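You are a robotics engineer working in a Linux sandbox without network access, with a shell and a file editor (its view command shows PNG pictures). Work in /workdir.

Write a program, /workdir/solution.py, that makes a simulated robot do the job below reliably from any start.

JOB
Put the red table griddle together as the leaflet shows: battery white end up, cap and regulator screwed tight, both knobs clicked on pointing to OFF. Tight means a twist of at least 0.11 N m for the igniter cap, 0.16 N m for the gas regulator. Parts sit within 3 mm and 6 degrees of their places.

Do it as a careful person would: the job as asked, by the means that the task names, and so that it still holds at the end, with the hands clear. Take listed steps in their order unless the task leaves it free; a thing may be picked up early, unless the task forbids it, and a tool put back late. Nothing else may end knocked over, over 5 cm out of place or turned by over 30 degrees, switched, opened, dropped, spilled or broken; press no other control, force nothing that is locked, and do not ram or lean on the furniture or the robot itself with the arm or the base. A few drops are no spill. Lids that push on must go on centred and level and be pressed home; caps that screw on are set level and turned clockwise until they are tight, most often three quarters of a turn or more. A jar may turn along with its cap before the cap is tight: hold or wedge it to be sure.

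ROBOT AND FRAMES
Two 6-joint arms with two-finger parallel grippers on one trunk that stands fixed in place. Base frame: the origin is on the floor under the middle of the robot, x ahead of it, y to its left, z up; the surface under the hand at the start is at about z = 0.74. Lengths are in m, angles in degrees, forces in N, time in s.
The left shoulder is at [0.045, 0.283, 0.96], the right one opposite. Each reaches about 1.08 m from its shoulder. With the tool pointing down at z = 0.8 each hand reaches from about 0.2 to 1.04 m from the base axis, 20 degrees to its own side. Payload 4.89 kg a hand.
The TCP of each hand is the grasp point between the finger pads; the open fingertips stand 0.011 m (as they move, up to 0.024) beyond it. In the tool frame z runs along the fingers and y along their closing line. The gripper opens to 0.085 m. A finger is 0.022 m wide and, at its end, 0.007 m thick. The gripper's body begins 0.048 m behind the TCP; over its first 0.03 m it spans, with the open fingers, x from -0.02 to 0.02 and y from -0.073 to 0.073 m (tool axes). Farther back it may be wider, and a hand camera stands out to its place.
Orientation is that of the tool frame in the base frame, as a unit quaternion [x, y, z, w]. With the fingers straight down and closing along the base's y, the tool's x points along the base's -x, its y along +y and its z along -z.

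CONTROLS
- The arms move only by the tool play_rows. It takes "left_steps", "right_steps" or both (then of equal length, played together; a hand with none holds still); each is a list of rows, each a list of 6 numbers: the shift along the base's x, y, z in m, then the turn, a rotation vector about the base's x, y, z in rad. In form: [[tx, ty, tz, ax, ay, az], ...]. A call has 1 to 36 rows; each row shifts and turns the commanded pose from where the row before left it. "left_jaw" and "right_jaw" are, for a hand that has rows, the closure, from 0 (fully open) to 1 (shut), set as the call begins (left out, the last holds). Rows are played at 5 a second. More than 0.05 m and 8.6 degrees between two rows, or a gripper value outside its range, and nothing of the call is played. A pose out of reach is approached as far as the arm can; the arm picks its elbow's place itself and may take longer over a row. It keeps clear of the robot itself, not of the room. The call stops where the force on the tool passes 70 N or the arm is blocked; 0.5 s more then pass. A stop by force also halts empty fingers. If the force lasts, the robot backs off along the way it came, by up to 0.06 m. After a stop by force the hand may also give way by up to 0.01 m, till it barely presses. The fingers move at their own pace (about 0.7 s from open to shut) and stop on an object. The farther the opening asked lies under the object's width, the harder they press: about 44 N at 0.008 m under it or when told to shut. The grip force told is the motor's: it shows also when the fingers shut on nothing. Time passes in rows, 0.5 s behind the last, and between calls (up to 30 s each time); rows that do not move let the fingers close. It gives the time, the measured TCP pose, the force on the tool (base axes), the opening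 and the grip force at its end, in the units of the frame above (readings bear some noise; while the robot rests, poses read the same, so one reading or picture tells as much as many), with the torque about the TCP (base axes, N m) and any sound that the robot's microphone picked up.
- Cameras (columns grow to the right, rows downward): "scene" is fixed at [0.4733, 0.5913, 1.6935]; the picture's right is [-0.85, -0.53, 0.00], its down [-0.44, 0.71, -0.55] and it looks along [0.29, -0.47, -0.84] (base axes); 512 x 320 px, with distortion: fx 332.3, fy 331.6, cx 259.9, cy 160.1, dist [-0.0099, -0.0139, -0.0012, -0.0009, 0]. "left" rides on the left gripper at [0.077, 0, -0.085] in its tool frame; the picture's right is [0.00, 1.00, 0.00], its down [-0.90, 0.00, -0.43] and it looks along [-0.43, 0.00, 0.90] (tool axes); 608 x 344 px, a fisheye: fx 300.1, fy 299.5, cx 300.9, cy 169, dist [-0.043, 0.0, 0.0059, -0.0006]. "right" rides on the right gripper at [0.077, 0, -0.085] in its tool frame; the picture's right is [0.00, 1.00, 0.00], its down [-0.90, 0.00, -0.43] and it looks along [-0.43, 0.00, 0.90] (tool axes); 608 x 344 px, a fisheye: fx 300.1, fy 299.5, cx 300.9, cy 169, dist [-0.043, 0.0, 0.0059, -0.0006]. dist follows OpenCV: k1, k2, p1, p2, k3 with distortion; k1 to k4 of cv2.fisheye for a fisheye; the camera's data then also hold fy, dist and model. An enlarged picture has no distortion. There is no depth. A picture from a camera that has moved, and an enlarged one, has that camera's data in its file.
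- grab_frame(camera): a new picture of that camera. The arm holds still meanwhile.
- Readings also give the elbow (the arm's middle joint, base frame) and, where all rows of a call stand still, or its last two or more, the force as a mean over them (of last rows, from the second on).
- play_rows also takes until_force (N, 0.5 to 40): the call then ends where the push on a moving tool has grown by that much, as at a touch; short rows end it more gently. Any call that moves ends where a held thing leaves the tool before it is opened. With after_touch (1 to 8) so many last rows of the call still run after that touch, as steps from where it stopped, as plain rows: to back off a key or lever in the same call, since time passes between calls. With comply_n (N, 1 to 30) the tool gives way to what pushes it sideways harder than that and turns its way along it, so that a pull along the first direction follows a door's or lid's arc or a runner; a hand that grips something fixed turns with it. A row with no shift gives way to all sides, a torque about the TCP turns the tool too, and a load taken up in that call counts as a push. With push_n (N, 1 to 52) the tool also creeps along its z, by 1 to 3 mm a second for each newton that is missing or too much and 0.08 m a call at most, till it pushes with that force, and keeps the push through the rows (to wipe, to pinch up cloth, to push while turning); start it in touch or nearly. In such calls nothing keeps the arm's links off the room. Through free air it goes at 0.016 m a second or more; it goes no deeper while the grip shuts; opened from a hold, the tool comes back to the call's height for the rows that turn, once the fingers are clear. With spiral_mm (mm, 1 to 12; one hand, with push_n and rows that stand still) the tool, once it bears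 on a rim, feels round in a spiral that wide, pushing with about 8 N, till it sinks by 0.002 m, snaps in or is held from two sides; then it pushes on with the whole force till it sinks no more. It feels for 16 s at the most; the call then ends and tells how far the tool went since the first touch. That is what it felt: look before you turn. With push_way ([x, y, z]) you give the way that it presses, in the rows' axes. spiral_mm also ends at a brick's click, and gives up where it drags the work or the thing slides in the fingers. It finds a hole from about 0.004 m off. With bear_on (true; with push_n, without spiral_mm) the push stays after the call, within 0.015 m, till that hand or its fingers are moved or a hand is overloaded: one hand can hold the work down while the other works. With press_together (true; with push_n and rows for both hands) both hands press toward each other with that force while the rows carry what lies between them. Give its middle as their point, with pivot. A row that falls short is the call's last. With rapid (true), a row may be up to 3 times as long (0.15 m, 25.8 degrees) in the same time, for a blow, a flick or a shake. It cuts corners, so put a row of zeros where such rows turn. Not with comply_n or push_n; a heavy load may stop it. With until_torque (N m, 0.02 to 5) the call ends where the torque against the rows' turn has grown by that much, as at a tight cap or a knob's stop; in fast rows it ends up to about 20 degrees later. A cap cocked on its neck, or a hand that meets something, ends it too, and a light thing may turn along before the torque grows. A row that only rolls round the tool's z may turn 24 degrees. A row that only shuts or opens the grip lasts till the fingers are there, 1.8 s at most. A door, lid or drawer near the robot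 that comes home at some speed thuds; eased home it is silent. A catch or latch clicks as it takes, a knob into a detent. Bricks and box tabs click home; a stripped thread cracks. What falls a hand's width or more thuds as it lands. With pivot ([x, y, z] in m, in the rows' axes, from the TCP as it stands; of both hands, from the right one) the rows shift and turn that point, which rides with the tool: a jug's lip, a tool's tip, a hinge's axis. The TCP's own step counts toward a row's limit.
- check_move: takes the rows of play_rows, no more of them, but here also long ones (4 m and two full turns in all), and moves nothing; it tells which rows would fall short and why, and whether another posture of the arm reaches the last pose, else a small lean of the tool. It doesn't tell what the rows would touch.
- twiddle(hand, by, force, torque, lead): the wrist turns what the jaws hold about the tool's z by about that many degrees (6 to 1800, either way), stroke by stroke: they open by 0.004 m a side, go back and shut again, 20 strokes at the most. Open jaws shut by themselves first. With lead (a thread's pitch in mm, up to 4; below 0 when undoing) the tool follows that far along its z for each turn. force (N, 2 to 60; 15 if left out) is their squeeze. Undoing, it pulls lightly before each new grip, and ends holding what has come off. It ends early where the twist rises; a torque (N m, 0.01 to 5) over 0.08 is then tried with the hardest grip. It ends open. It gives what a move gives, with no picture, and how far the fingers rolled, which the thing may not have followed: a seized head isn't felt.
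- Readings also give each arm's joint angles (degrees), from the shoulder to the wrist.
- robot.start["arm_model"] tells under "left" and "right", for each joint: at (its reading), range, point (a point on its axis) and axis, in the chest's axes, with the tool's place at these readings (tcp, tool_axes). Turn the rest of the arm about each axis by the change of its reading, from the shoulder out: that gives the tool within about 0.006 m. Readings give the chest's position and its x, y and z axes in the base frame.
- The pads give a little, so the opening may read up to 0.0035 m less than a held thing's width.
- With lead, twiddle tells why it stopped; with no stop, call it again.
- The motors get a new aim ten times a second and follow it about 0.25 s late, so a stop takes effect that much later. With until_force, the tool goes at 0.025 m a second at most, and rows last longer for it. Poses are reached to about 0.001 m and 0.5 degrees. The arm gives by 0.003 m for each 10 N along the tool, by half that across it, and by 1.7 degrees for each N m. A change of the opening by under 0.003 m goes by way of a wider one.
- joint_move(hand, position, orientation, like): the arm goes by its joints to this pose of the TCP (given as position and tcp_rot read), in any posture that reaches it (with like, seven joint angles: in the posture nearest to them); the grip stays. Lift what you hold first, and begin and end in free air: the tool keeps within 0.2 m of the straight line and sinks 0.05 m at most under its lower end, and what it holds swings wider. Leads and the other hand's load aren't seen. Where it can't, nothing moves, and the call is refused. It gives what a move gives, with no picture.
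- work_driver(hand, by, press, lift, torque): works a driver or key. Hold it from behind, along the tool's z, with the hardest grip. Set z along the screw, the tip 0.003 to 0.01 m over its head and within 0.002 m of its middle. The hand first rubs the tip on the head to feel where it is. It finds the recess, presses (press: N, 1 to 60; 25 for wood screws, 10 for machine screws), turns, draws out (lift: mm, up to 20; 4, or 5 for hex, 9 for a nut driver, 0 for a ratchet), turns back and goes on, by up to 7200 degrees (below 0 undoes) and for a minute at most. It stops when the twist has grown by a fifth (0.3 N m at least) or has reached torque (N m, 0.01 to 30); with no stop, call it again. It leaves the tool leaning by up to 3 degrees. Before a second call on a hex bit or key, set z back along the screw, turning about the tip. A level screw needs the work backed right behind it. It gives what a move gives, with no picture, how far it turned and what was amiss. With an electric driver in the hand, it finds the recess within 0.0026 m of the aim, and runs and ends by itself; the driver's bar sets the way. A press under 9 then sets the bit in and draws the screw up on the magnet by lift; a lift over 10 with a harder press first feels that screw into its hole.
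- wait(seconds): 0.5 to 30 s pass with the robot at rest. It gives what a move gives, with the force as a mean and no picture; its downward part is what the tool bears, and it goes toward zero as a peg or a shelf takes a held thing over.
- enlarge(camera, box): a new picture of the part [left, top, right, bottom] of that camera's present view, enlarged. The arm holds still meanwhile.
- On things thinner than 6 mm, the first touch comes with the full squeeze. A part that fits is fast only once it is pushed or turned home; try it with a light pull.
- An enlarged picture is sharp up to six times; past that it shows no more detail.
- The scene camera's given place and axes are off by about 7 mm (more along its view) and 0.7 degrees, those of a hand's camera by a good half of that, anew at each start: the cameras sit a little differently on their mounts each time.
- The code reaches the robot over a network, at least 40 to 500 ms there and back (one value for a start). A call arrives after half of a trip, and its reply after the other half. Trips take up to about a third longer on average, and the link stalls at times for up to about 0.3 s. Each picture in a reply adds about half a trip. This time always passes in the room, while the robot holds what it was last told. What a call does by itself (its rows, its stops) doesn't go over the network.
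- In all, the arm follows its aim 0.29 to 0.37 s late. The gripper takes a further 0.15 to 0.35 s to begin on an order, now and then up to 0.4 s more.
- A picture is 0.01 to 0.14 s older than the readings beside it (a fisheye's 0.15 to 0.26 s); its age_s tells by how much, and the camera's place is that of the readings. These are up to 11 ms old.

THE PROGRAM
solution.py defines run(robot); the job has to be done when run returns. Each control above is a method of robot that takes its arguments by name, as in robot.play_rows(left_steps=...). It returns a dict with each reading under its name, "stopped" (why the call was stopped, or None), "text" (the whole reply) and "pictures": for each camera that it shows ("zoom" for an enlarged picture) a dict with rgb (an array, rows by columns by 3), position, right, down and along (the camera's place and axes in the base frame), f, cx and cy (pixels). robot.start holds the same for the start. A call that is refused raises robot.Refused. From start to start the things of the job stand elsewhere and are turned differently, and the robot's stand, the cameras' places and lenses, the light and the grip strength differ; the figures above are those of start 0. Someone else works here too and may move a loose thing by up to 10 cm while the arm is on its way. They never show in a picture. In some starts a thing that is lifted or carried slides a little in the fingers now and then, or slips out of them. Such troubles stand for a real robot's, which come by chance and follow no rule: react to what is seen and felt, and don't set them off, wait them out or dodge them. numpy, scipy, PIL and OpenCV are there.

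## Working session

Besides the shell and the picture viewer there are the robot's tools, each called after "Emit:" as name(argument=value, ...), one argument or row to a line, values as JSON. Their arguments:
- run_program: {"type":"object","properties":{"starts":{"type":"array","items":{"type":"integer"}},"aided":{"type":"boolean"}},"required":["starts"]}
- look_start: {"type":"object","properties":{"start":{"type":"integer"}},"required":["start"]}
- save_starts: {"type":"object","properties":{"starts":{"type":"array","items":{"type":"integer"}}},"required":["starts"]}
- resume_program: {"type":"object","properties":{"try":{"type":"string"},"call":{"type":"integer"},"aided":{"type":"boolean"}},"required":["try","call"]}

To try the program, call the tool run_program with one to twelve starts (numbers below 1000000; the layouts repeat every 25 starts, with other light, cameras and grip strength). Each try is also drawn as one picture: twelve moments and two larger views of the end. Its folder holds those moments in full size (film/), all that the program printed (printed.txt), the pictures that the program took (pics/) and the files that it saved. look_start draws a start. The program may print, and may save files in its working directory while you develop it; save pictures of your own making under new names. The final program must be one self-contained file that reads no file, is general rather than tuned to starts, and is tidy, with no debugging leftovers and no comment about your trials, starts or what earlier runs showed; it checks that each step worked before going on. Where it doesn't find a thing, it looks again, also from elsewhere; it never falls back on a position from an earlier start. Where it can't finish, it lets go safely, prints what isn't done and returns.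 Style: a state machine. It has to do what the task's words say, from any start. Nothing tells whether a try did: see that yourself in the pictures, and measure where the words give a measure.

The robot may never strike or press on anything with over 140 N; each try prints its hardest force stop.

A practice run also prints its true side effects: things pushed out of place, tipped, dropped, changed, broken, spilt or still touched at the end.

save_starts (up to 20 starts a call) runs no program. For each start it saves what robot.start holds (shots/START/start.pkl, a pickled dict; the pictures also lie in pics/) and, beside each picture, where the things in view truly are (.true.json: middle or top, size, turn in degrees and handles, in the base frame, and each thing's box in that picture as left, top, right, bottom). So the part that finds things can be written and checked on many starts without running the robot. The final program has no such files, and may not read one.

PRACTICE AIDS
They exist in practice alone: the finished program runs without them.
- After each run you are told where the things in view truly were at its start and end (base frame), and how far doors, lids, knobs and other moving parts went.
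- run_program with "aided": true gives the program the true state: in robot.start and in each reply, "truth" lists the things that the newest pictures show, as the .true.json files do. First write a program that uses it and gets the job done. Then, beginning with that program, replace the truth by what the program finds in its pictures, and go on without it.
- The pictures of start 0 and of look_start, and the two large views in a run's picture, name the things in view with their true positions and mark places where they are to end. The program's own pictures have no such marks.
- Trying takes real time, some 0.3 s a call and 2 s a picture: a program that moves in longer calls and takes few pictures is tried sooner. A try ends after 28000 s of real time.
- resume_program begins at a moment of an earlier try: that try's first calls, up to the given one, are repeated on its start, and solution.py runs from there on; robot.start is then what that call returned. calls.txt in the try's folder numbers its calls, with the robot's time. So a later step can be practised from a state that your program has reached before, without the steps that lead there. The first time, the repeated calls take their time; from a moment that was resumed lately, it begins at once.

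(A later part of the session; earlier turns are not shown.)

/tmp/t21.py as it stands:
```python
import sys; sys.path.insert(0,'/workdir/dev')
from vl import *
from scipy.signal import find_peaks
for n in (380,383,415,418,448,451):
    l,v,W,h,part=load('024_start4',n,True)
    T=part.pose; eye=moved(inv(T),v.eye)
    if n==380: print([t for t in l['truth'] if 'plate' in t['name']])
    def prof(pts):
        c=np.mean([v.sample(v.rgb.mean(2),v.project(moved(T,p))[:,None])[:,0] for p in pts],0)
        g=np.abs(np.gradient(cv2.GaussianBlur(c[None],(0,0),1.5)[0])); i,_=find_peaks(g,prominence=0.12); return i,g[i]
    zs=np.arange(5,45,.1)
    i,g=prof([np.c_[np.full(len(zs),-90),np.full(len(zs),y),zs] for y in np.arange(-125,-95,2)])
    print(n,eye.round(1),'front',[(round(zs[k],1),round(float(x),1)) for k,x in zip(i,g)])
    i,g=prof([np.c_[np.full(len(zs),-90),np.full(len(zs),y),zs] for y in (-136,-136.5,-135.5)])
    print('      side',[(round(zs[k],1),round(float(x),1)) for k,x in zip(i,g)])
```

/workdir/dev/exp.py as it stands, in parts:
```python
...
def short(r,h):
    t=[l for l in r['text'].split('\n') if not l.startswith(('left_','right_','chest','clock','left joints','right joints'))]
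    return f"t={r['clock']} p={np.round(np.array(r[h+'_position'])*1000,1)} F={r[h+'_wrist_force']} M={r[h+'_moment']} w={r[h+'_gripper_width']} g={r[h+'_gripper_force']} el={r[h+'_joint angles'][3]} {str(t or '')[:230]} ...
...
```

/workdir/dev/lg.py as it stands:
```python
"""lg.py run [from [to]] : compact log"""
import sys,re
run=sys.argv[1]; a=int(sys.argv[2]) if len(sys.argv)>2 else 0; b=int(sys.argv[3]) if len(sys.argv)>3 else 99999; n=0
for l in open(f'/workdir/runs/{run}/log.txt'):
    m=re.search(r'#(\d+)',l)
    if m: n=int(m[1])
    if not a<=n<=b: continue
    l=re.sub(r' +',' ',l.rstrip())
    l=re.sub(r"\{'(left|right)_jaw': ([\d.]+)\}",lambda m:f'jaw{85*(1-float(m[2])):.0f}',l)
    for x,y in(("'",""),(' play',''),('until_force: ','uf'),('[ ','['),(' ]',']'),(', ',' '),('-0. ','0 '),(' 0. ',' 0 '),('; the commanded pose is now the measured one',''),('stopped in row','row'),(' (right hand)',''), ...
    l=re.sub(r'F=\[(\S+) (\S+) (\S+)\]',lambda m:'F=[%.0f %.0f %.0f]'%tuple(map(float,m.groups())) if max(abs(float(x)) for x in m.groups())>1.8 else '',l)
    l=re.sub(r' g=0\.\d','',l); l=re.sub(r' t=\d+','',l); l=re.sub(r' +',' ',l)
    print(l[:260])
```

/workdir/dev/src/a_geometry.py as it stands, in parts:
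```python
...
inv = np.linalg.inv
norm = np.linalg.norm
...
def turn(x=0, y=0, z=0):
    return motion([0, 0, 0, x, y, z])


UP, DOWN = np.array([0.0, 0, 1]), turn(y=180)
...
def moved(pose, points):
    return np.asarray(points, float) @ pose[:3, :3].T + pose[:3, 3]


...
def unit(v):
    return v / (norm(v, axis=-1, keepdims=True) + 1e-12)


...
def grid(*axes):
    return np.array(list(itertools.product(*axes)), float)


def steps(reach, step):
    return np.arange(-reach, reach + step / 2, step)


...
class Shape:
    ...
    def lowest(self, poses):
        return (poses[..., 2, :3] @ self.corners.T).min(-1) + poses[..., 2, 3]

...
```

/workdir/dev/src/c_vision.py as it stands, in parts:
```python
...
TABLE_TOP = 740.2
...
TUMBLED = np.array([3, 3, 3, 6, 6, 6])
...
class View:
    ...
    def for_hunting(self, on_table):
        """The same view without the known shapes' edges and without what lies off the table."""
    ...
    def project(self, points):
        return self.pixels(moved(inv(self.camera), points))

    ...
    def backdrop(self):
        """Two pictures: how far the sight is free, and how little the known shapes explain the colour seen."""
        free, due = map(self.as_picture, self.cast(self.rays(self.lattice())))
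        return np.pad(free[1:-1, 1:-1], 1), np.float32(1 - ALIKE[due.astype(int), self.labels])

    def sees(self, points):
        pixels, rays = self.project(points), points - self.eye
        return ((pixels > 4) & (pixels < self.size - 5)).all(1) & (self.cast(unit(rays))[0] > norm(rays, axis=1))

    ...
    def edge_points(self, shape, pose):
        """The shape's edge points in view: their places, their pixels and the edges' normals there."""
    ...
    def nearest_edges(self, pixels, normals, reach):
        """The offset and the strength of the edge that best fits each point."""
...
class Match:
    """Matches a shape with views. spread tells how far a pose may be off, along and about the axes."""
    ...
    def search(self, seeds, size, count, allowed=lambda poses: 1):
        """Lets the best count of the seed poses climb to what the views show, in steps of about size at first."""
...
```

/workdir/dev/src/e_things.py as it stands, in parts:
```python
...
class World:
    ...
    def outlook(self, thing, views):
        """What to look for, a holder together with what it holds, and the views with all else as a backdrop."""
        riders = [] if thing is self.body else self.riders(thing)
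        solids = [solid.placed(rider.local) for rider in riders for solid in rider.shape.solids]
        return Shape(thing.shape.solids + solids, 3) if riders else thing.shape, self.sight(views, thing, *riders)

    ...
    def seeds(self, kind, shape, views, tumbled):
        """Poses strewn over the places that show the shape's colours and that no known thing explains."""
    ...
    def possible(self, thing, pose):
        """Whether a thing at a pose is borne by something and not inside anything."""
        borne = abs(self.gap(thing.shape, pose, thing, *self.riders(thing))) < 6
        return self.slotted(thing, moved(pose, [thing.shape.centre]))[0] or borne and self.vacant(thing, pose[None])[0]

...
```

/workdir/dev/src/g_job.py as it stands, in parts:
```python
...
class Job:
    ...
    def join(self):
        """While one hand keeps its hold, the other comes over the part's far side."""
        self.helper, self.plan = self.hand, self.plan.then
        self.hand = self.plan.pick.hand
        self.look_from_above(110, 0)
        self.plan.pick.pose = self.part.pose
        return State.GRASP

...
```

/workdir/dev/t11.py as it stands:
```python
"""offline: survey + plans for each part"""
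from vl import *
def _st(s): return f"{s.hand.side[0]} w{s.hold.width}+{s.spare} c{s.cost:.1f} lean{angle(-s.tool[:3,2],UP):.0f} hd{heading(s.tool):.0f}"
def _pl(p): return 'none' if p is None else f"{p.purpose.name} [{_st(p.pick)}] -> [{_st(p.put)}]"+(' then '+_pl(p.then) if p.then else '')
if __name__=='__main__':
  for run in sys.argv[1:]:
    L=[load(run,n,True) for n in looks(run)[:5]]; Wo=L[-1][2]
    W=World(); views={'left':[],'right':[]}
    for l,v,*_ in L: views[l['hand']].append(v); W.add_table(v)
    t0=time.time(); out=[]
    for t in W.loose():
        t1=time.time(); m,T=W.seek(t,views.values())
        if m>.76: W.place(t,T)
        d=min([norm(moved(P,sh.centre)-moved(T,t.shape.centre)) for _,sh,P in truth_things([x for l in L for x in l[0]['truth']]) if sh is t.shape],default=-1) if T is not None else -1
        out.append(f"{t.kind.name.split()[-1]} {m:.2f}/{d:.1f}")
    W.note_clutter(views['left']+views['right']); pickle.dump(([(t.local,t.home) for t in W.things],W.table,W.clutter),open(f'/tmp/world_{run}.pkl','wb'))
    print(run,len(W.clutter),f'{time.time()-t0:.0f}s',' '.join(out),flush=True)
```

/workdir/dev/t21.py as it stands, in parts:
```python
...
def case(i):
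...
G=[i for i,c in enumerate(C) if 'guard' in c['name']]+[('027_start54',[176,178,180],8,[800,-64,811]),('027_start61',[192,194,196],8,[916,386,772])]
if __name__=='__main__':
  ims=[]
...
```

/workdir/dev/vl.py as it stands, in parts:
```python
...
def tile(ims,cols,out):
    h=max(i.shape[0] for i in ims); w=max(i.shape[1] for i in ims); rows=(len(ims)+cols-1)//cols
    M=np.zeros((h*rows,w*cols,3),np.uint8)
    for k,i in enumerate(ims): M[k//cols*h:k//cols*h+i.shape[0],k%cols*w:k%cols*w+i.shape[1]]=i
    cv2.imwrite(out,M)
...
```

```bash
cd /workdir/dev; cat > t22.py <<'E'
from t21 import *
def segments(view):
    edges = np.uint8(view.edges.max(0) & (view.backdrop[0] > 0))
    found = cv2.HoughLinesP(edges, 1, np.pi / 360, 25, minLineLength=30, maxLineGap=4)
    return view.rays(np.zeros((0, 2)) if found is None else found.reshape(-1, 2)).reshape(-1, 2, 3)
def line_seeds(shape, views):
    half, ends = shape.points[:, 1].max(), [np.zeros((0, 2, 3))]
    for (a, rays), (b, others) in itertools.permutations([(view, segments(view)) for view in views], 2):
        normals = np.cross(others[:, 0], others[:, 1])
        depths = normals @ (b.eye - a.eye) / (rays @ normals.T + 1e-12)
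        points = a.eye + rays[:, None] * depths.swapaxes(1, 2)[..., None]     # n, m, 2, 3
        seen = unit(points.mean(2) - b.eye)
        within = (np.cross(others[:, 0], seen) * np.cross(seen, others[:, 1])).sum(2) > 0
        ends.append(points[within])
    ends = np.vstack(ends)
    length, heights = norm(ends[:, 1] - ends[:, 0], axis=1), ends[..., 2] - TABLE_TOP
    ends = ends[(length > 0.6 * half) & (length < 2.2 * half) & (heights.min(1) > -4) & (heights.max(1) < 130)]
    ends = np.vstack([ends, ends[:, ::-1]])
    along = unit(ends[:, 1] - ends[:, 0]); across = unit(np.cross(along, UP))
    frames = np.tile(np.eye(4), (len(ends), 1, 1))
    frames[:, :3] = np.stack([across, along, np.cross(across, along), ends[:, 0] + half * along], 2)
    poses = (frames[:, None] @ [turn(y=roll) for roll in range(0, 360, 10)]).reshape(-1, 4, 4)
    return poses[shape.lowest(poses) > TABLE_TOP - 6]
def feats(M,T):
    out=[]
    for v in M.views:
        P,uv,n=v.edge_points(M.shape,T)
        if len(P)<8: continue
        loc=moved(inv(T),P); short=np.abs(loc[:,1])>M.shape.points[:,1].max()-.3
        o,g=v.nearest_edges(uv,n,2); ok=(np.abs(o)<1.5)&(g>2.4)
        Q=moved(T,grid([0],steps(M.shape.points[:,1].max()-6,3),np.arange(6,47,3))); Q=Q[v.sees(Q)]; q=v.project(Q).round().astype(int)
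        face=abs(unit(v.eye-T[:3,3])@T[:3,0])
        inner=(v.raw[q[:,1],q[:,0]]>0).mean() if len(q) else 0
        lab=np.bincount(v.labels[q[:,1],q[:,0]],minlength=8)/max(len(q),1)
        out.append(f"[f{face:.1f} L{ok[~short].mean() if (~short).any() else 0:.2f} S{ok[short].mean() if short.any() else 0:.2f}/{short.sum()} i{inner:.2f} T{lab[0]:.1f}G{lab[1]:.1f}R{lab[2]:.1f}W{lab[5]:.1f}D{lab[7]:.1f}]")
    return ' '.join(out)
if __name__=='__main__':
  for n,i in enumerate(G):
    if n%2!=int(sys.argv[1]): continue
    try: W,p,views,truth=case(i)
    except Exception as e: print(n,e); continue
    shape,vs0=W.outlook(p,views); vs=[v.for_hunting(W.on_table) for v in vs0]
    for a,b in zip(vs,vs0): a.raw=cv2.dilate(np.uint8(b.edges.max(0)),np.ones((3,3)))
    M=Match(shape,vs,TUMBLED); t0=time.time(); S=line_seeds(shape,vs)
    F=M.search(S,4,30,partial(W.vacant,p)); t1=time.time()-t0
    F+=M.search(W.seeds(p.kind,shape,vs,True),11,60,partial(W.vacant,p))
    print(n,i if not isinstance(i,tuple) else i[0],len(S),f'{t1:.0f}s',len(F))
    seen=[]
    for k in np.argsort([-f[0] for f in F]):
        m,T=F[k]; c=moved(T,shape.centre); e=norm(c-truth)
        if m>.55 and all(norm(c-s)>8 for s in seen):
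            seen.append(c); print('   ',n,'TRUE ' if e<7 else 'false','line' if k<4 else 'rand',f'{m:.2f} e{e:.0f} p{int(W.possible(p,T))}',feats(M,T),flush=True)
E
(OMP_NUM_THREADS=1 python t22.py 0 > /tmp/a.txt 2>&1 &) ; OMP_NUM_THREADS=1 python t22.py 1 > /tmp/b.txt 2>&1; sleep 15; cat /tmp/a.txt /tmp/b.txt
```

```text
0 3 4177 9s 9
    0 TRUE  rand 0.80 e1 p1 [f0.9 L0.98 S1.00/35 i0.11 T0.0G1.0R0.0W0.0D0.0] [f0.9 L0.65 S0.98/42 i0.02 T0.0G0.9R0.0W0.0D0.0] [f0.8 L0.96 S0.63/79 i0.07 T0.0G1.0R0.0W0.0D0.0]
    0 false rand 0.73 e164 p1 [f0.0 L0.83 S0.80/5 i0.00 T0.0G0.0R0.0W0.0D0.0]
    0 false line 0.73 e138 p1 [f0.1 L1.00 S0.00/1 i0.69 T0.0G0.8R0.0W0.0D0.0] [f0.0 L0.54 S0.00/2 i0.00 T0.0G1.0R0.0W0.0D0.0]
    0 false rand 0.69 e162 p1 [f0.1 L0.57 S0.43/14 i0.74 T0.0G1.0R0.0W0.0D0.0] [f0.0 L0.76 S0.00/2 i0.11 T0.0G1.0R0.0W0.0D0.0]
    0 false line 0.68 e128 p0 [f0.1 L0.67 S0.00/2 i0.61 T0.0G0.8R0.0W0.0D0.0] [f0.1 L0.72 S0.67/12 i0.42 T0.0G1.0R0.0W0.0D0.0]
2 10 9463 10s 9
    2 TRUE  line 0.91 e2 p1 [f0.9 L0.99 S0.91/23 i0.00 T0.0G1.0R0.0W0.0D0.0] [f0.7 L0.94 S0.76/38 i0.00 T0.0G1.0R0.0W0.0D0.0] [f0.8 L0.73 S1.00/24 i0.00 T0.0G1.0R0.0W0.0D0.0]
    2 false rand 0.87 e7 p1 [f0.9 L0.88 S0.53/19 i0.00 T0.0G1.0R0.0W0.0D0.0] [f0.7 L0.99 S0.24/33 i0.00 T0.0G1.0R0.0W0.0D0.0] [f0.9 L1.00 S0.00/18 i0.00 T0.0G1.0R0.0W0.0D0.0]
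4 16 9996 5s 9
    4 TRUE  line 0.91 e1 p1 [f0.9 L0.90 S0.70/54 i0.00 T0.0G1.0R0.0W0.0D0.0] [f0.7 L0.93 S1.00/39 i0.00 T0.0G1.0R0.0W0.0D0.0] [f0.8 L0.77 S1.00/49 i0.00 T0.0G1.0R0.0W0.0D0.0]
6 18 5905 6s 9
    6 TRUE  line 0.91 e2 p1 [f0.9 L1.00 S1.00/52 i0.01 T0.0G1.0R0.0W0.0D0.0] [f0.8 L0.72 S0.96/56 i0.01 T0.0G1.0R0.0W0.0D0.0] [f0.9 L0.97 S1.00/27 i0.01 T0.0G1.0R0.0W0.0D0.0]
    6 false line 0.85 e10 p1 [f1.0 L1.00 S0.68/37 i0.02 T0.0G1.0R0.0W0.0D0.0] [f1.0 L0.87 S0.36/36 i0.01 T0.0G1.0R0.0W0.0D0.0] [f1.0 L0.99 S0.26/27 i0.01 T0.0G1.0R0.0W0.0D0.0]
8 28 4981 4s 9
    8 false rand 0.68 e124 p1 [f0.7 L1.00 S0.00/2 i0.00 T0.0G0.0R0.0W0.0D1.0] [f0.7 L0.99 S0.17/12 i0.00 T0.0G0.0R0.0W0.0D1.0]
    8 false rand 0.56 e363 p1 [f0.0 L0.00 S0.40/48 i0.47 T0.0G1.0R0.0W0.0D0.0]
10 37 4758 4s 9
    10 TRUE  line 0.80 e4 p0 [f0.7 L0.92 S0.85/39 i0.00 T0.0G1.0R0.0W0.0D0.0] [f0.3 L0.63 S0.52/27 i0.10 T0.4G0.2R0.0W0.4D0.0] [f0.7 L0.97 S0.07/14 i0.00 T0.0G0.9R0.0W0.1D0.0]
    10 false line 0.72 e24 p0 [f0.7 L0.97 S0.04/24 i0.03 T0.0G0.9R0.0W0.1D0.0] [f0.3 L0.70 S0.14/28 i0.09 T0.3G0.2R0.0W0.6D0.0] [f0.7 L0.71 S0.00/12 i0.04 T0.0G0.9R0.0W0.1D0.0]
    10 false rand 0.70 e17 p1 [f0.5 L0.91 S0.00/43 i0.02 T0.1G0.9R0.0W0.0D0.0] [f0.2 L0.61 S0.03/34 i0.07 T0.5G0.1R0.0W0.4D0.0] [f0.6 L0.69 S0.06/18 i0.00 T0.0G0.9R0.0W0.1D0.0]
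    10 false rand 0.69 e10 p0 [f0.6 L0.95 S0.05/39 i0.02 T0.0G1.0R0.0W0.0D0.0] [f0.3 L0.56 S0.03/35 i0.15 T0.3G0.3R0.0W0.4D0.0] [f0.6 L0.65 S0.07/15 i0.00 T0.0G0.9R0.0W0.1D0.0]
12 46 9391 4s 9
    12 TRUE  line 0.97 e1 p1 [f1.0 L1.00 S1.00/52 i0.00 T0.0G1.0R0.0W0.0D0.0] [f1.0 L1.00 S0.49/51 i0.00 T0.0G1.0R0.0W0.0D0.0] [f0.9 L1.00 S1.00/52 i0.00 T0.0G1.0R0.0W0.0D0.0]
    12 false rand 0.68 e285 p1 [f0.0 L0.66 S0.50/26 i0.54 T0.0G1.0R0.0W0.0D0.0]
14 52 1618 3s 9
    14 TRUE  line 0.71 e4 p0 [f0.8 L0.95 S0.25/20 i0.00 T0.0G1.0R0.0W0.0D0.0] [f0.6 L0.76 S0.24/41 i0.00 T0.0G1.0R0.0W0.0D0.0] [f0.8 L1.00 S0.26/19 i0.01 T0.0G1.0R0.0W0.0D0.0]
    14 false rand 0.62 e320 p0 [f0.5 L0.00 S0.00/4 i0.00 T0.0G0.0R0.0W0.0D0.0] [f0.5 L1.00 S0.53/36 i0.07 T0.0G1.0R0.0W0.0D0.0]
    14 false line 0.61 e154 p1 [f0.1 L0.00 S0.17/18 i0.00 T0.0G0.0R0.0W0.0D0.0] [f0.2 L0.97 S0.38/29 i0.35 T0.0G0.8R0.0W0.1D0.1]
    14 false rand 0.57 e249 p0 [f0.7 L0.12 S0.00/5 i0.28 T0.0G0.7R0.0W0.0D0.2] [f0.5 L0.67 S0.51/51 i0.31 T0.0G0.8R0.0W0.0D0.2]
    14 false rand 0.56 e237 p1 [f0.4 L0.14 S0.53/19 i0.29 T0.0G0.6R0.0W0.0D0.4] [f0.5 L0.65 S0.22/49 i0.27 T0.0G0.9R0.0W0.0D0.1]
16 62 2097 2s 9
    16 TRUE  rand 0.86 e2 p1 [f1.0 L1.00 S1.00/54 i0.02 T0.0G1.0R0.0W0.0D0.0] [f0.9 L0.86 S1.00/23 i0.00 T0.0G1.0R0.0W0.0D0.0] [f0.9 L0.51 S0.96/52 i0.02 T0.0G0.9R0.1W0.0D0.0]
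    16 false rand 0.70 e186 p1 [f0.8 L1.00 S0.50/6 i0.00 T0.0G0.0R0.0W0.0D0.0] [f0.7 L0.66 S0.16/56 i0.13 T0.0G1.0R0.0W0.0D0.0] [f0.8 L0.64 S0.03/36 i0.12 T0.0G1.0R0.0W0.0D0.0]
18 64 5615 3s 9
    18 TRUE  line 0.70 e2 p0 [f1.0 L0.60 S0.69/49 i0.00 T0.0G1.0R0.0W0.0D0.0] [f1.0 L0.76 S0.79/48 i0.00 T0.0G1.0R0.0W0.0D0.0] [f1.0 L0.79 S0.46/26 i0.00 T0.0G1.0R0.0W0.0D0.0]
    18 false rand 0.70 e167 p1 [f0.8 L0.67 S0.00/0 i0.00 T0.0G1.0R0.0W0.0D0.0] [f0.8 L0.65 S0.00/7 i0.00 T0.0G1.0R0.0W0.0D0.0]
    18 false rand 0.69 e175 p1 [f0.8 L0.63 S1.00/2 i0.00 T0.0G1.0R0.0W0.0D0.0] [f0.9 L0.58 S0.50/2 i0.00 T0.0G1.0R0.0W0.0D0.0]
    18 false rand 0.64 e179 p1 [f0.7 L0.72 S1.00/2 i0.00 T0.2G0.8R0.0W0.0D0.0] [f0.8 L0.73 S0.00/3 i0.00 T0.0G1.0R0.0W0.0D0.0]
1 4 5265 9s 9
    1 TRUE  line 0.95 e2 p1 [f1.0 L1.00 S1.00/50 i0.00 T0.0G1.0R0.0W0.0D0.0] [f1.0 L1.00 S1.00/40 i0.00 T0.0G1.0R0.0W0.0D0.0] [f1.0 L1.00 S0.98/53 i0.00 T0.0G1.0R0.0W0.0D0.0]
    1 false rand 0.82 e23 p1 [f1.0 L0.56 S0.84/25 i0.00 T0.0G1.0R0.0W0.0D0.0] [f1.0 L0.68 S0.77/26 i0.00 T0.0G1.0R0.0W0.0D0.0] [f0.9 L0.70 S0.85/39 i0.00 T0.0G1.0R0.0W0.0D0.0]
    1 false rand 0.69 e158 p0 [f0.9 L0.58 S0.57/23 i0.11 T0.0G1.0R0.0W0.0D0.0] [f0.9 L1.00 S0.00/0 i0.01 T0.0G1.0R0.0W0.0D0.0]
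    1 false rand 0.67 e156 p1 [f0.1 L0.64 S0.12/8 i0.31 T0.0G1.0R0.0W0.0D0.0] [f0.2 L0.46 S0.00/0 i0.14 T0.0G1.0R0.0W0.0D0.0]
3 11 13147 8s 9
    3 false rand 0.84 e234 p0 [f0.0 L0.86 S0.89/46 i0.00 T0.0G1.0R0.0W0.0D0.0]
    3 false rand 0.83 e257 p0 [f0.0 L0.94 S0.83/42 i0.00 T0.0G1.0R0.0W0.0D0.0]
    3 false rand 0.83 e236 p0 [f0.0 L0.00 S0.90/52 i0.00 T0.0G1.0R0.0W0.0D0.0]
    3 false line 0.72 e181 p1 [f0.7 L0.95 S0.57/21 i0.43 T0.0G1.0R0.0W0.0D0.0] [f0.8 L0.51 S1.00/21 i0.38 T0.0G0.9R0.0W0.1D0.0] [f0.7 L0.90 S0.50/2 i0.00 T0.0G0.0R0.0W0.0D0.0]
    3 false rand 0.69 e170 p1 [f0.1 L0.84 S0.35/20 i0.27 T0.0G1.0R0.0W0.0D0.0] [f0.0 L0.33 S0.00/1 i0.00 T0.0G1.0R0.0W0.0D0.0] [f0.1 L0.17 S0.00/1 i0.33 T1.0G0.0R0.0W0.0D0.0]
    3 false line 0.67 e165 p0 [f0.2 L0.53 S0.41/17 i0.40 T0.0G1.0R0.0W0.0D0.0] [f0.3 L0.49 S1.00/10 i0.40 T0.0G1.0R0.0W0.0D0.0]
    3 false line 0.63 e161 p0 [f0.0 L0.66 S0.40/42 i0.00 T0.0G1.0R0.0W0.0D0.0] [f0.1 L0.07 S0.44/41 i0.60 T0.0G1.0R0.0W0.0D0.0]
    3 false line 0.59 e193 p0 [f0.0 L0.71 S0.30/27 i0.00 T0.0G1.0R0.0W0.0D0.0] [f0.1 L0.47 S0.00/0 i0.54 T0.0G1.0R0.0W0.0D0.0]
5 17 8359 4s 9
    5 TRUE  rand 0.99 e1 p1 [f1.0 L1.00 S1.00/50 i0.00 T0.0G1.0R0.0W0.0D0.0] [f0.9 L1.00 S1.00/64 i0.00 T0.0G1.0R0.0W0.0D0.0] [f0.9 L1.00 S0.98/50 i0.00 T0.0G1.0R0.0W0.0D0.0]
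    5 false rand 0.82 e132 p0 [f0.0 L0.57 S0.25/4 i0.95 T0.0G1.0R0.0W0.0D0.0] [f0.2 L0.62 S0.17/48 i0.39 T0.0G0.9R0.0W0.1D0.0] [f0.0 L1.00 S0.91/45 i0.17 T0.0G1.0R0.0W0.0D0.0]
7 27 1639 7s 9
    7 false rand 0.67 e160 p1 [f1.0 L0.84 S0.00/4 i0.00 T0.0G0.6R0.0W0.0D0.4] [f1.0 L0.64 S0.00/2 i0.00 T0.0G0.0R0.0W0.0D1.0]
    7 false line 0.65 e227 p1 [f0.1 L0.55 S0.46/28 i0.12 T0.0G1.0R0.0W0.0D0.0] [f0.0 L0.34 S0.62/34 i0.14 T0.1G0.9R0.0W0.0D0.0]
    7 false rand 0.63 e151 p1 [f1.0 L0.68 S0.00/11 i0.00 T0.0G0.8R0.0W0.0D0.2] [f1.0 L0.68 S0.06/16 i0.00 T0.0G0.0R0.0W0.0D1.0]
    7 false rand 0.60 e337 p0 [f0.0 L0.00 S0.44/55 i0.55 T0.0G0.0R0.0W0.0D1.0]
9 29 5772 4s 9
    9 TRUE  line 0.99 e2 p1 [f1.0 L1.00 S1.00/52 i0.00 T0.0G1.0R0.0W0.0D0.0] [f1.0 L1.00 S1.00/51 i0.00 T0.0G1.0R0.0W0.0D0.0] [f1.0 L1.00 S1.00/52 i0.00 T0.0G1.0R0.0W0.0D0.0]
    9 false rand 0.78 e16 p1 [f0.9 L0.66 S0.92/63 i0.03 T0.0G1.0R0.0W0.0D0.0] [f1.0 L0.67 S0.00/52 i0.00 T0.0G1.0R0.0W0.0D0.0] [f0.9 L0.74 S0.55/60 i0.01 T0.0G1.0R0.0W0.0D0.0]
11 45 2596 4s 9
    11 TRUE  rand 0.75 e1 p1 [f0.8 L0.88 S0.86/51 i0.00 T0.0G1.0R0.0W0.0D0.0] [f0.6 L0.89 S0.89/54 i0.00 T0.0G1.0R0.0W0.0D0.0] [f0.8 L0.98 S1.00/26 i0.00 T0.0G1.0R0.0W0.0D0.0]
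    11 false rand 0.60 e176 p1 [f1.0 L0.64 S0.00/1 i0.05 T0.0G0.8R0.0W0.0D0.2] [f1.0 L0.96 S0.00/2 i0.00 T0.0G0.0R0.0W0.0D0.0]
    11 false rand 0.59 e173 p1 [f1.0 L0.58 S0.00/7 i0.00 T0.0G0.9R0.0W0.0D0.1] [f1.0 L0.55 S0.33/21 i0.03 T0.0G0.5R0.0W0.0D0.5]
    11 false line 0.59 e42 p0 [f0.0 L0.40 S0.07/14 i0.65 T0.2G0.7R0.0W0.1D0.0] [f0.5 L0.63 S0.13/45 i0.08 T0.2G0.0R0.0W0.8D0.0] [f0.1 L0.96 S0.20/10 i0.46 T0.0G0.3R0.0W0.7D0.0]
    11 false line 0.58 e46 p0 [f0.0 L0.38 S0.00/6 i0.69 T0.2G0.7R0.0W0.1D0.0] [f0.4 L0.60 S0.09/35 i0.10 T0.2G0.0R0.0W0.8D0.0] [f0.0 L0.96 S0.40/5 i0.42 T0.0G1.0R0.0W0.0D0.0]
13 47 6148 4s 9
    13 TRUE  rand 0.95 e1 p1 [f1.0 L0.99 S1.00/50 i0.10 T0.0G1.0R0.0W0.0D0.0] [f1.0 L0.98 S1.00/51 i0.07 T0.0G1.0R0.0W0.0D0.0] [f1.0 L0.98 S0.81/52 i0.15 T0.0G1.0R0.0W0.0D0.0]
    13 false line 0.94 e139 p0 [f1.0 L1.00 S0.00/3 i0.00 T0.0G1.0R0.0W0.0D0.0] [f1.0 L1.00 S0.00/7 i0.00 T0.0G0.0R0.0W0.0D0.0] [f1.0 L1.00 S0.38/8 i0.00 T0.0G1.0R0.0W0.0D0.0]
15 53 3478 3s 9
    15 false line 0.70 e179 p0 [f0.2 L0.00 S0.21/24 i0.31 T0.0G1.0R0.0W0.0D0.0] [f0.4 L1.00 S0.40/30 i0.32 T0.0G0.9R0.0W0.0D0.1]
    15 false rand 0.69 e251 p1 [f0.8 L0.17 S0.81/21 i0.40 T0.0G0.9R0.0W0.1D0.1] [f0.7 L0.74 S0.57/35 i0.35 T0.0G0.8R0.0W0.0D0.2]
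    15 false line 0.67 e172 p0 [f0.1 L0.00 S0.22/18 i0.57 T0.0G1.0R0.0W0.0D0.0] [f0.3 L1.00 S0.37/27 i0.31 T0.0G0.9R0.0W0.0D0.1]
    15 false rand 0.67 e252 p1 [f0.7 L0.52 S0.91/35 i0.43 T0.0G0.8R0.0W0.1D0.1] [f0.5 L0.74 S0.44/50 i0.34 T0.0G0.8R0.0W0.0D0.2]
    15 false rand 0.61 e213 p0 [f0.6 L0.11 S0.18/39 i0.42 T0.0G0.9R0.0W0.1D0.1] [f0.7 L0.74 S0.14/7 i0.40 T0.0G0.8R0.0W0.1D0.1]
    15 false rand 0.59 e200 p1 [f0.6 L0.46 S0.30/20 i0.42 T0.0G0.8R0.0W0.1D0.1] [f0.5 L0.76 S0.24/21 i0.39 T0.0G0.8R0.0W0.0D0.1]
    15 false line 0.58 e171 p0 [f0.2 L0.00 S0.28/29 i0.33 T0.0G0.9R0.0W0.0D0.1] [f0.3 L0.94 S0.18/44 i0.37 T0.0G0.8R0.0W0.1D0.1]
17 63 6121 3s 9
    17 TRUE  rand 0.84 e2 p1 [f1.0 L1.00 S0.51/51 i0.01 T0.0G1.0R0.0W0.0D0.0] [f1.0 L1.00 S0.96/51 i0.00 T0.0G1.0R0.0W0.0D0.0] [f1.0 L0.23 S1.00/52 i0.00 T0.0G1.0R0.0W0.0D0.0]
    17 false rand 0.76 e274 p1 [f0.5 L0.88 S0.07/15 i0.00 T0.0G1.0R0.0W0.0D0.0]
19 027_start54 18901 4s 9
    19 false rand 0.76 e199 p1 [f0.1 L0.66 S0.36/11 i0.39 T0.0G1.0R0.0W0.0D0.0]
    19 false rand 0.76 e204 p1 [f0.1 L0.66 S0.00/0 i0.46 T0.0G1.0R0.0W0.0D0.0]
    19 false rand 0.74 e212 p1 [f0.4 L0.71 S0.60/35 i0.37 T0.0G0.9R0.0W0.1D0.0]
    19 false rand 0.70 e147 p0 [f0.0 L0.64 S0.00/10 i0.28 T0.0G1.0R0.0W0.0D0.0]
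    19 false line 0.65 e117 p1 [f0.9 L0.62 S0.50/6 i0.23 T0.0G0.8R0.0W0.0D0.2] [f0.9 L1.00 S0.00/6 i0.27 T0.0G0.8R0.0W0.0D0.2] [f1.0 L1.00 S0.00/3 i0.22 T0.0G0.5R0.0W0.0D0.5]
    19 false rand 0.64 e182 p1 [f0.1 L0.65 S0.23/13 i0.49 T0.0G1.0R0.0W0.0D0.0]
    19 false line 0.55 e173 p0 [f0.1 L0.00 S0.39/36 i0.55 T0.0G1.0R0.0W0.0D0.0] [f0.0 L0.00 S0.58/12 i0.00 T0.0G1.0R0.0W0.0D0.0]
```

```bash
cd /workdir/dev; for r in 51 57; do awk '/^AIM.*plate/{p=1} p' /workdir/runs/027_start$r/log.txt | grep -E "SKEW|push_n|until_force|^[A-Z]+ " | cut -c1-200 | head -24; done; head -c 1500 /workdir/runs/027_start54/calls.txt; grep -c . /workdir/runs/027_start54/calls.txt; grep -E "snap|pop" /workdir/runs/027_start*/log.txt | cut -c1-40,150-330
```

```text
AIM #204 cooking plate 
SKEW [ 0.03 -0.72  0.1 ]
SEAT #206 cooking plate 
   #208 t=488 l play n=3 {'until_force': 6} p=[809.1 229.4 876.8] F=[-0.5, -3.6, -2.8] w=3.3 g=23.0 ['R p=[785.7 -42.4 877.7] F=[0.2, 2.8, -2.9] w=3.6']
   #210 t=492 l play n=13 {'until_force': 4.0} p=[808.1 228.3 854.1] F=[0.9, -1.3, -2.6] w=3.3 g=23.3 ["stopped in row 13 (right hand): the force on the tool changed by as much as was asked; the comma
RELEASE #210 cooking plate 
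CHECK #216 cooking plate 
CHOOSE #220 cooking plate 
PARK #220 cooking plate 
AIM #188 cooking plate 
SEAT #190 cooking plate 
   #192 t=421 l play n=3 {'until_force': 6} p=[804.1 228.9 874.2] F=[1.4, -2.5, -2.5] w=3.7 g=27.0 ['R p=[787.6 -43.4 877.5] F=[-1.5, 2.7, -4.6] w=3.6']
   #197 t=429 l play n=13 {'until_force': 4.0} p=[804.2 228.5 863.9] F=[5.4, 1.0, -4.4] w=3.7 g=26.6 ["stopped in row 8 (left hand): the force on the tool changed by as much as was asked; the commande
   #198 t=430 l play n=4 {'push_n': 4.0, 'push_way': [0, 0, -1]} p=[804.2 228.8 858.2] F=[4.7, -1.6, -1.6] w=3.7 g=26.0 ['R p=[787.1 -43.3 859.8] F=[-2.7, 0.4, -3.1] w=3.6']
RELEASE #198 cooking plate 
CHECK #204 cooking plate 
CHOOSE #208 cooking plate 
PARK #208 cooking plate 
1 1.4 s play_rows
2 1.5 s enlarge
3 4.3 s play_rows
4 4.4 s enlarge
5 7.9 s play_rows
6 8.0 s enlarge
7 10.1 s play_rows
8 10.2 s enlarge
9 13.3 s play_rows
10 15.9 s play_rows
11 16.0 s enlarge
12 18.2 s play_rows
13 18.3 s enlarge
14 21.1 s play_rows
15 21.2 s enlarge
16 54.2 s play_rows
17 57.0 s play_rows
18 57.1 s enlarge
19 59.8 s play_rows
20 63.8 s play_rows
21 63.9 s enlarge
22 65.4 s play_rows
23 67.7 s play_rows
24 72.7 s play_rows
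25 72.8 s enlarge
26 74.8 s play_rows
27 76.8 s play_rows
28 77.9 s play_rows
29 78.8 s play_rows
30 79.8 s play_rows
31 80.8 s play_rows
32 83.6 s play_rows
33 84.6 s play_rows
34 86.5 s play_rows
35 87.9 s play_rows
36 89.5 s play_rows
37 89.7 s enlarge
38 94.6 s play_rows
39 94.7 s enlarge
40 97.3 s play_rows
41 101.3 s play_rows
42 101.4 s enlarge
43 102.9 s play_rows
44 105.2 s play_rows
45 110.0 s play_rows
46 110.2 s enlarge
47 112.2 s play_rows
48 114.4 s play_rows
49 115.4 s play_rows
50 116.4 s play_rows
51 117.4 s play_rows
52 118.4 s play_rows
53 121.2 s play_rows
54 122.2 s play_rows
55 124.0 s play_rows
56 125.5 s play_rows
57 127.1 s play_rows
58 127.3 s enlarge
59 132.1 s play_rows
60 135.3 s play_rows
61 135.4 s enlarge
62 138.1 s play_rows
63 141.1 s play_rows
64 141.2 s enlarge
65 142.7 s play_rows
66 144.1 s play_rows
67 146.3 s play_rows
68 147.7 s play_rows
69 148.9 s play_rows
70 150.5 s play_rows
71 150.6 s enlarge
72 153.6 s play_rows
73 153.7 s enlarge
74 156.7 s play_rows
75 159.5 s play_rows
76 159.6 s enlarge234
/workdir/runs/027_start51/log.txt:   #32] w=35.6 g=26.8 ['the right tool went since the first touch: [-0.0001, -0.0004, -0.0008]', 'heard: snap', 'stopped in row 4 (right hand): it sank and bears again, or is held from tw
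/workdir/runs/027_start51/log.txt:   #49', "stopped in row 9 (right hand): the force on the tool changed by as much as was asked; the commanded pose now lies on the row's line, as far along as t"]
/workdir/runs/027_start51/log.txt:   #51
/workdir/runs/027_start51/log.txt:   #66', "stopped in row 10 (left hand): the force on the tool changed by as much as was asked; the commanded pose now lies on the row's line, as far along as t"]
/workdir/runs/027_start54/log.txt:   #32, "stopped in row 10 (right hand): the force on the tool changed by as much as was asked; the commanded pose now lies on the row's line, as far along as "]
/workdir/runs/027_start54/log.txt:   #53, "stopped in row 10 (right hand): the force on the tool changed by as much as was asked; the commanded pose now lies on the row's line, as far along as "]
/workdir/runs/027_start57/log.txt:   #28"stopped in row 9 (right hand): the force on the tool changed by as much as was asked; the commanded pose now lies on the row's line, as far along as t"]
/workdir/runs/027_start57/log.txt:   #48, "stopped in row 10 (right hand): the force on the tool changed by as much as was asked; the commanded pose now lies on the row's line, as far along as "]
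/workdir/runs/027_start61/log.txt:   #32', "stopped in row 10 (right hand): the force on the tool changed by as much as was asked; the commanded pose now lies on the row's line, as far along as "]
/workdir/runs/027_start61/log.txt:   #520.1] w=34.5 g=37.0 ['the right tool went since the first touch: [-0.0005, -0.0001, -0.0008]', 'heard: snap', 'stopped in row 4 (right hand): it sank and bears again, or is held from
/workdir/runs/027_start61/log.txt:   #54
/workdir/runs/027_start61/log.txt:   #67
/workdir/runs/027_start61/log.txt:   #68
/workdir/runs/027_start61/log.txt:   #76', "stopped in row 10 (left hand): the force on the tool changed by as much as was asked; the commanded pose now lies on the row's line, as far along as t"]
```

```bash
cd /workdir/dev; cat t12.py; cat /workdir/runs/027_start54/calls.txt | sed -n 130,136p | cut -c1-600
```

```text
"""offline: nominal plans from true places"""
from t11 import *
from t11 import _pl
from vl import _R
class R:
    Refused=RuntimeError
def job_for(s):
    run=f'016_start{s}' if s<8 else f'017_start{s+25}'
    R.start=pickle.load(open(f'/workdir/shots/{s}/start.pkl','rb')); job=Job(R); W=job.world
    Wo=load(run,looks(run)[4],True)[2]
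    for t,o in zip(W.things,Wo.things):
        if t.base is None: W.place(t,o.pose)
    W.table=Wo.table; W.surveyed=True
    return job
if __name__=='__main__':
  for s in map(int,sys.argv[1:]):
    job=job_for(s); W=job.world; print('== start',s,vec(W.body.pose))
    for _ in range(20):
        if job.choose() is State.PARK: break
        part=job.part; t0=time.time()
        P=Planner(W,list(job.hands.values()),part,part.pose,lift=not job.sled)
        if job.sled:
            goals=shift(*job.way)@part.pose@np.array(part.kind.same); plan=P.move(Purpose.SLIDE,lambda hold:goals,part.kind.lean)
            print(' slide',job.sled.kind.name,job.way.round(),_pl(plan),f'{time.time()-t0:.1f}s'); job.sled.put(shift(*job.way)@job.sled.pose); continue
        plan=P.any_way(); print(' ',part.kind.name,_pl(plan),f'{time.time()-t0:.1f}s',flush=True)
        if plan and plan.purpose is Purpose.STAGE: part.put(plan.put.pose); continue
        part.put(W.seat(part),W.body); part.done=True
130 257.5 s play_rows
131 258.5 s play_rows
132 261.2 s play_rows
133 262.8 s play_rows
134 264.3 s play_rows
135 266.0 s play_rows
136 267.6 s play_rows
```

```bash
cd /workdir/dev; python lg.py 027_start61 48 80 | cut -c1-210; python lg.py 027_start51 46 56 | cut -c1-210
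```

```text
 #48 r n=7 {uf6} p=[690.9 39.6 828.8] w=34.5 g=36.6
 #49 r n=1 p=[689.6 42.3 828.4] w=34.5 g=36.6
 #50 r n=1 p=[690.4 41.8 829.6] w=34.5 g=37.6
 #51 r n=10 {uf4.0} p=[691.2 42. 824.3] F=[-2 0 -0] w=34.5 g=37.1 ["row 6: the force on the tool changed by as much as was asked; the commanded pose now lies on the rows line as far along as t"]
 #52 r n=4 {push_n: 8 spiral_mm: 3} p=[690.6 41.6 814.9] w=34.5 g=37.0 [the right tool went since the first touch: [-0.0005 -0.0001 -0.0008] heard: snap row 4: it sank and bears again or is held from two sides]
CLICK #52 knob
 #53 r n=1 p=[690.6 41.6 814.9] F=[-2 -2 5] w=34.5 g=36.9
RELEASE #53 knob
 #54 r n=1 jaw44 p=[690.5 41.6 814.8] w=44.3 [heard: pop]
 #55 r n=3 p=[690.7 41.5 836.6] w=44.3
 #56 r n=1 jaw60 p=[691.1 41.5 864.2] w=60.5
CHECK #56 knob
 #57 look r
 confirm body m=0.88 d=[0 -0.3 0 0 0 0.] at [823. 81. 740.] 0.3s
 confirm knob m=0.83 d=[-0.4 0.1 0.1 0 0.3 0.] at [689. 40. 788.] 0.2s
CHOOSE #57 knob
APPROACH #57 knob
 #58 r n=1 jaw60 p=[690.1 41.8 870.7] w=60.5
 #59 look r
 confirm body m=0.88 d=[-0.1 0 -0.3 0 0 -0.1] at [823. 81. 740.] 0.3s
 confirm knob m=0.84 d=[-0.3 0 0.1 0 0.3 -0.] at [689. 40. 788.] 0.2s
 plan SEAT [r w36+20 c0.0 lean0 hd14 at[689. 40. 815.]] -> [r w36+9 c0.2 lean0 hd14 at[689. 40. 815.]] 1.4s
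APPROACH #59 knob
 #60 r n=15 p=[535.5 -558.8 1042.2] w=60.5
 #61 l n=13 jaw60 p=[689. 41. 872.9] w=60.4
 #62 look l
 confirm body m=0.88 d=[1.3 2.2 0.2 0 0 0.] at [824. 83. 740.] 0.3s
 confirm knob m=0.83 d=[-0.3 0.1 0.1 0 0.1 0.] at [690. 42. 788.] 0.1s
 plan SEAT [l w36+20 c0.0 lean0 hd-16 at[689. 40. 814.]] -> [l w36+9 c0.2 lean0 hd-16 at[689. 40. 814.]] 1.5s
APPROACH #62 knob
 plan SEAT [l w36+20 c0.1 lean0 hd-16 at[690. 42. 815.]] -> [l w36+9 c0.2 lean0 hd-16 at[690. 42. 815.]] 0.5s
GRASP #62 knob
 #63 l n=1 jaw56 p=[689.7 40.9 872.8] w=56.2
 #64 l n=12 {uf6} p=[691.2 40.3 814.2] w=56.2
 #65 look l
 confirm knob m=0.71 d=[0. 0.1 0.2 0.2 0.2 -0.] at [690. 42. 789.] 0.2s
 #66 l n=1 p=[689.4 41.7 814.8] w=56.2
 #67 l n=1 jaw0 p=[689.5 41.7 814.7] w=34.2 g=36.7 [heard: snap]
CARRY #67 knob
 #68 l n=4 p=[689.4 41.8 848.9] w=34.2 g=36.9 [heard: pop]
AIM #68 knob
 #69 look l
 confirm body m=0.86 d=[-0.4 -0.3 0 0. 0 -0.] at [824. 83. 740.] 0.3s
 confirm knob m=0.86 d=[0.6 -0.2 0.2 -0.1 -0.5 0.] at [690. 42. 822.] 0.2s
SEAT #69 knob
 #70 l n=1 p=[689.5 41.7 848.5] w=34.2 g=37.3
 #71 l n=4 {uf6} p=[688.5 42.1 830.] w=34.2 g=36.9
 #72 l n=1 p=[688.5 42. 830.] w=34.2 g=36.6
 #73 l n=1 p=[689.5 41.6 829.9] w=34.2 g=36.9
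 #74 l n=1 p=[689.5 41.5 829.9] w=34.2 g=36.7
 #75 l n=1 p=[689.1 42.6 830.1] w=34.2 g=36.4
 #76 l n=10 {uf4.0} p=[689.3 42.1 814.9] w=34.2 g=36.6 [heard: snap "row 10: the force on the tool changed by as much as was asked; the commanded pose now lies on the rows line as far along as t"]
CLICK #76 knob
 #77 l n=1 p=[688.9 42.4 814.9] F=[1 1 3] w=34.2 g=37.2
RELEASE #77 knob
 #78 l n=1 jaw44 p=[688. 42.3 813.] w=44.7
 #79 l n=3 p=[688.4 42.1 839.2] w=44.7
 #80 l n=1 jaw60 p=[688.4 43.3 866.9] w=60.6
CHECK #80 knob
 #46 r n=1 p=[733.1 49.5 861.6] w=34.1 g=26.6
 #47 r n=7 {uf6} p=[733.9 48.8 829.] w=34.1 g=27.3
 #48 r n=1 p=[733.1 49.6 829.4] w=34.1 g=26.4
 #49 r n=9 {uf4.0} p=[733.4 49.2 815.2] w=34.1 g=26.6 [heard: snap "row 9: the force on the tool changed by as much as was asked; the commanded pose now lies on the rows line as far along as t"]
CLICK #49 knob
 #50 r n=1 p=[733.4 49.2 815.2] F=[0 -4 4] w=34.1 g=27.1
RELEASE #50 knob
 #51 r n=1 jaw44 p=[733.2 49.4 815.1] w=44.5 [heard: pop]
 #52 r n=2 p=[732.4 50.2 837.2] w=44.5
 #53 r n=1 jaw60 p=[732.7 50.2 865.] w=60.4
CHECK #53 knob
 #54 look r
 confirm body m=0.89 d=[0.1 -0.1 0 0 0. -0.] at [869. 89. 740.] 0.3s
 confirm knob m=0.83 d=[-0.4 0.1 0.1 0.1 0.3 -0.] at [734. 50. 788.] 0.2s
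CHOOSE #54 knob
APPROACH #54 knob
 #55 r n=15 p=[537.8 -561.7 1042.] w=60.4
 #56 l n=13 jaw60 p=[735.1 49.6 870.4] w=60.4
```

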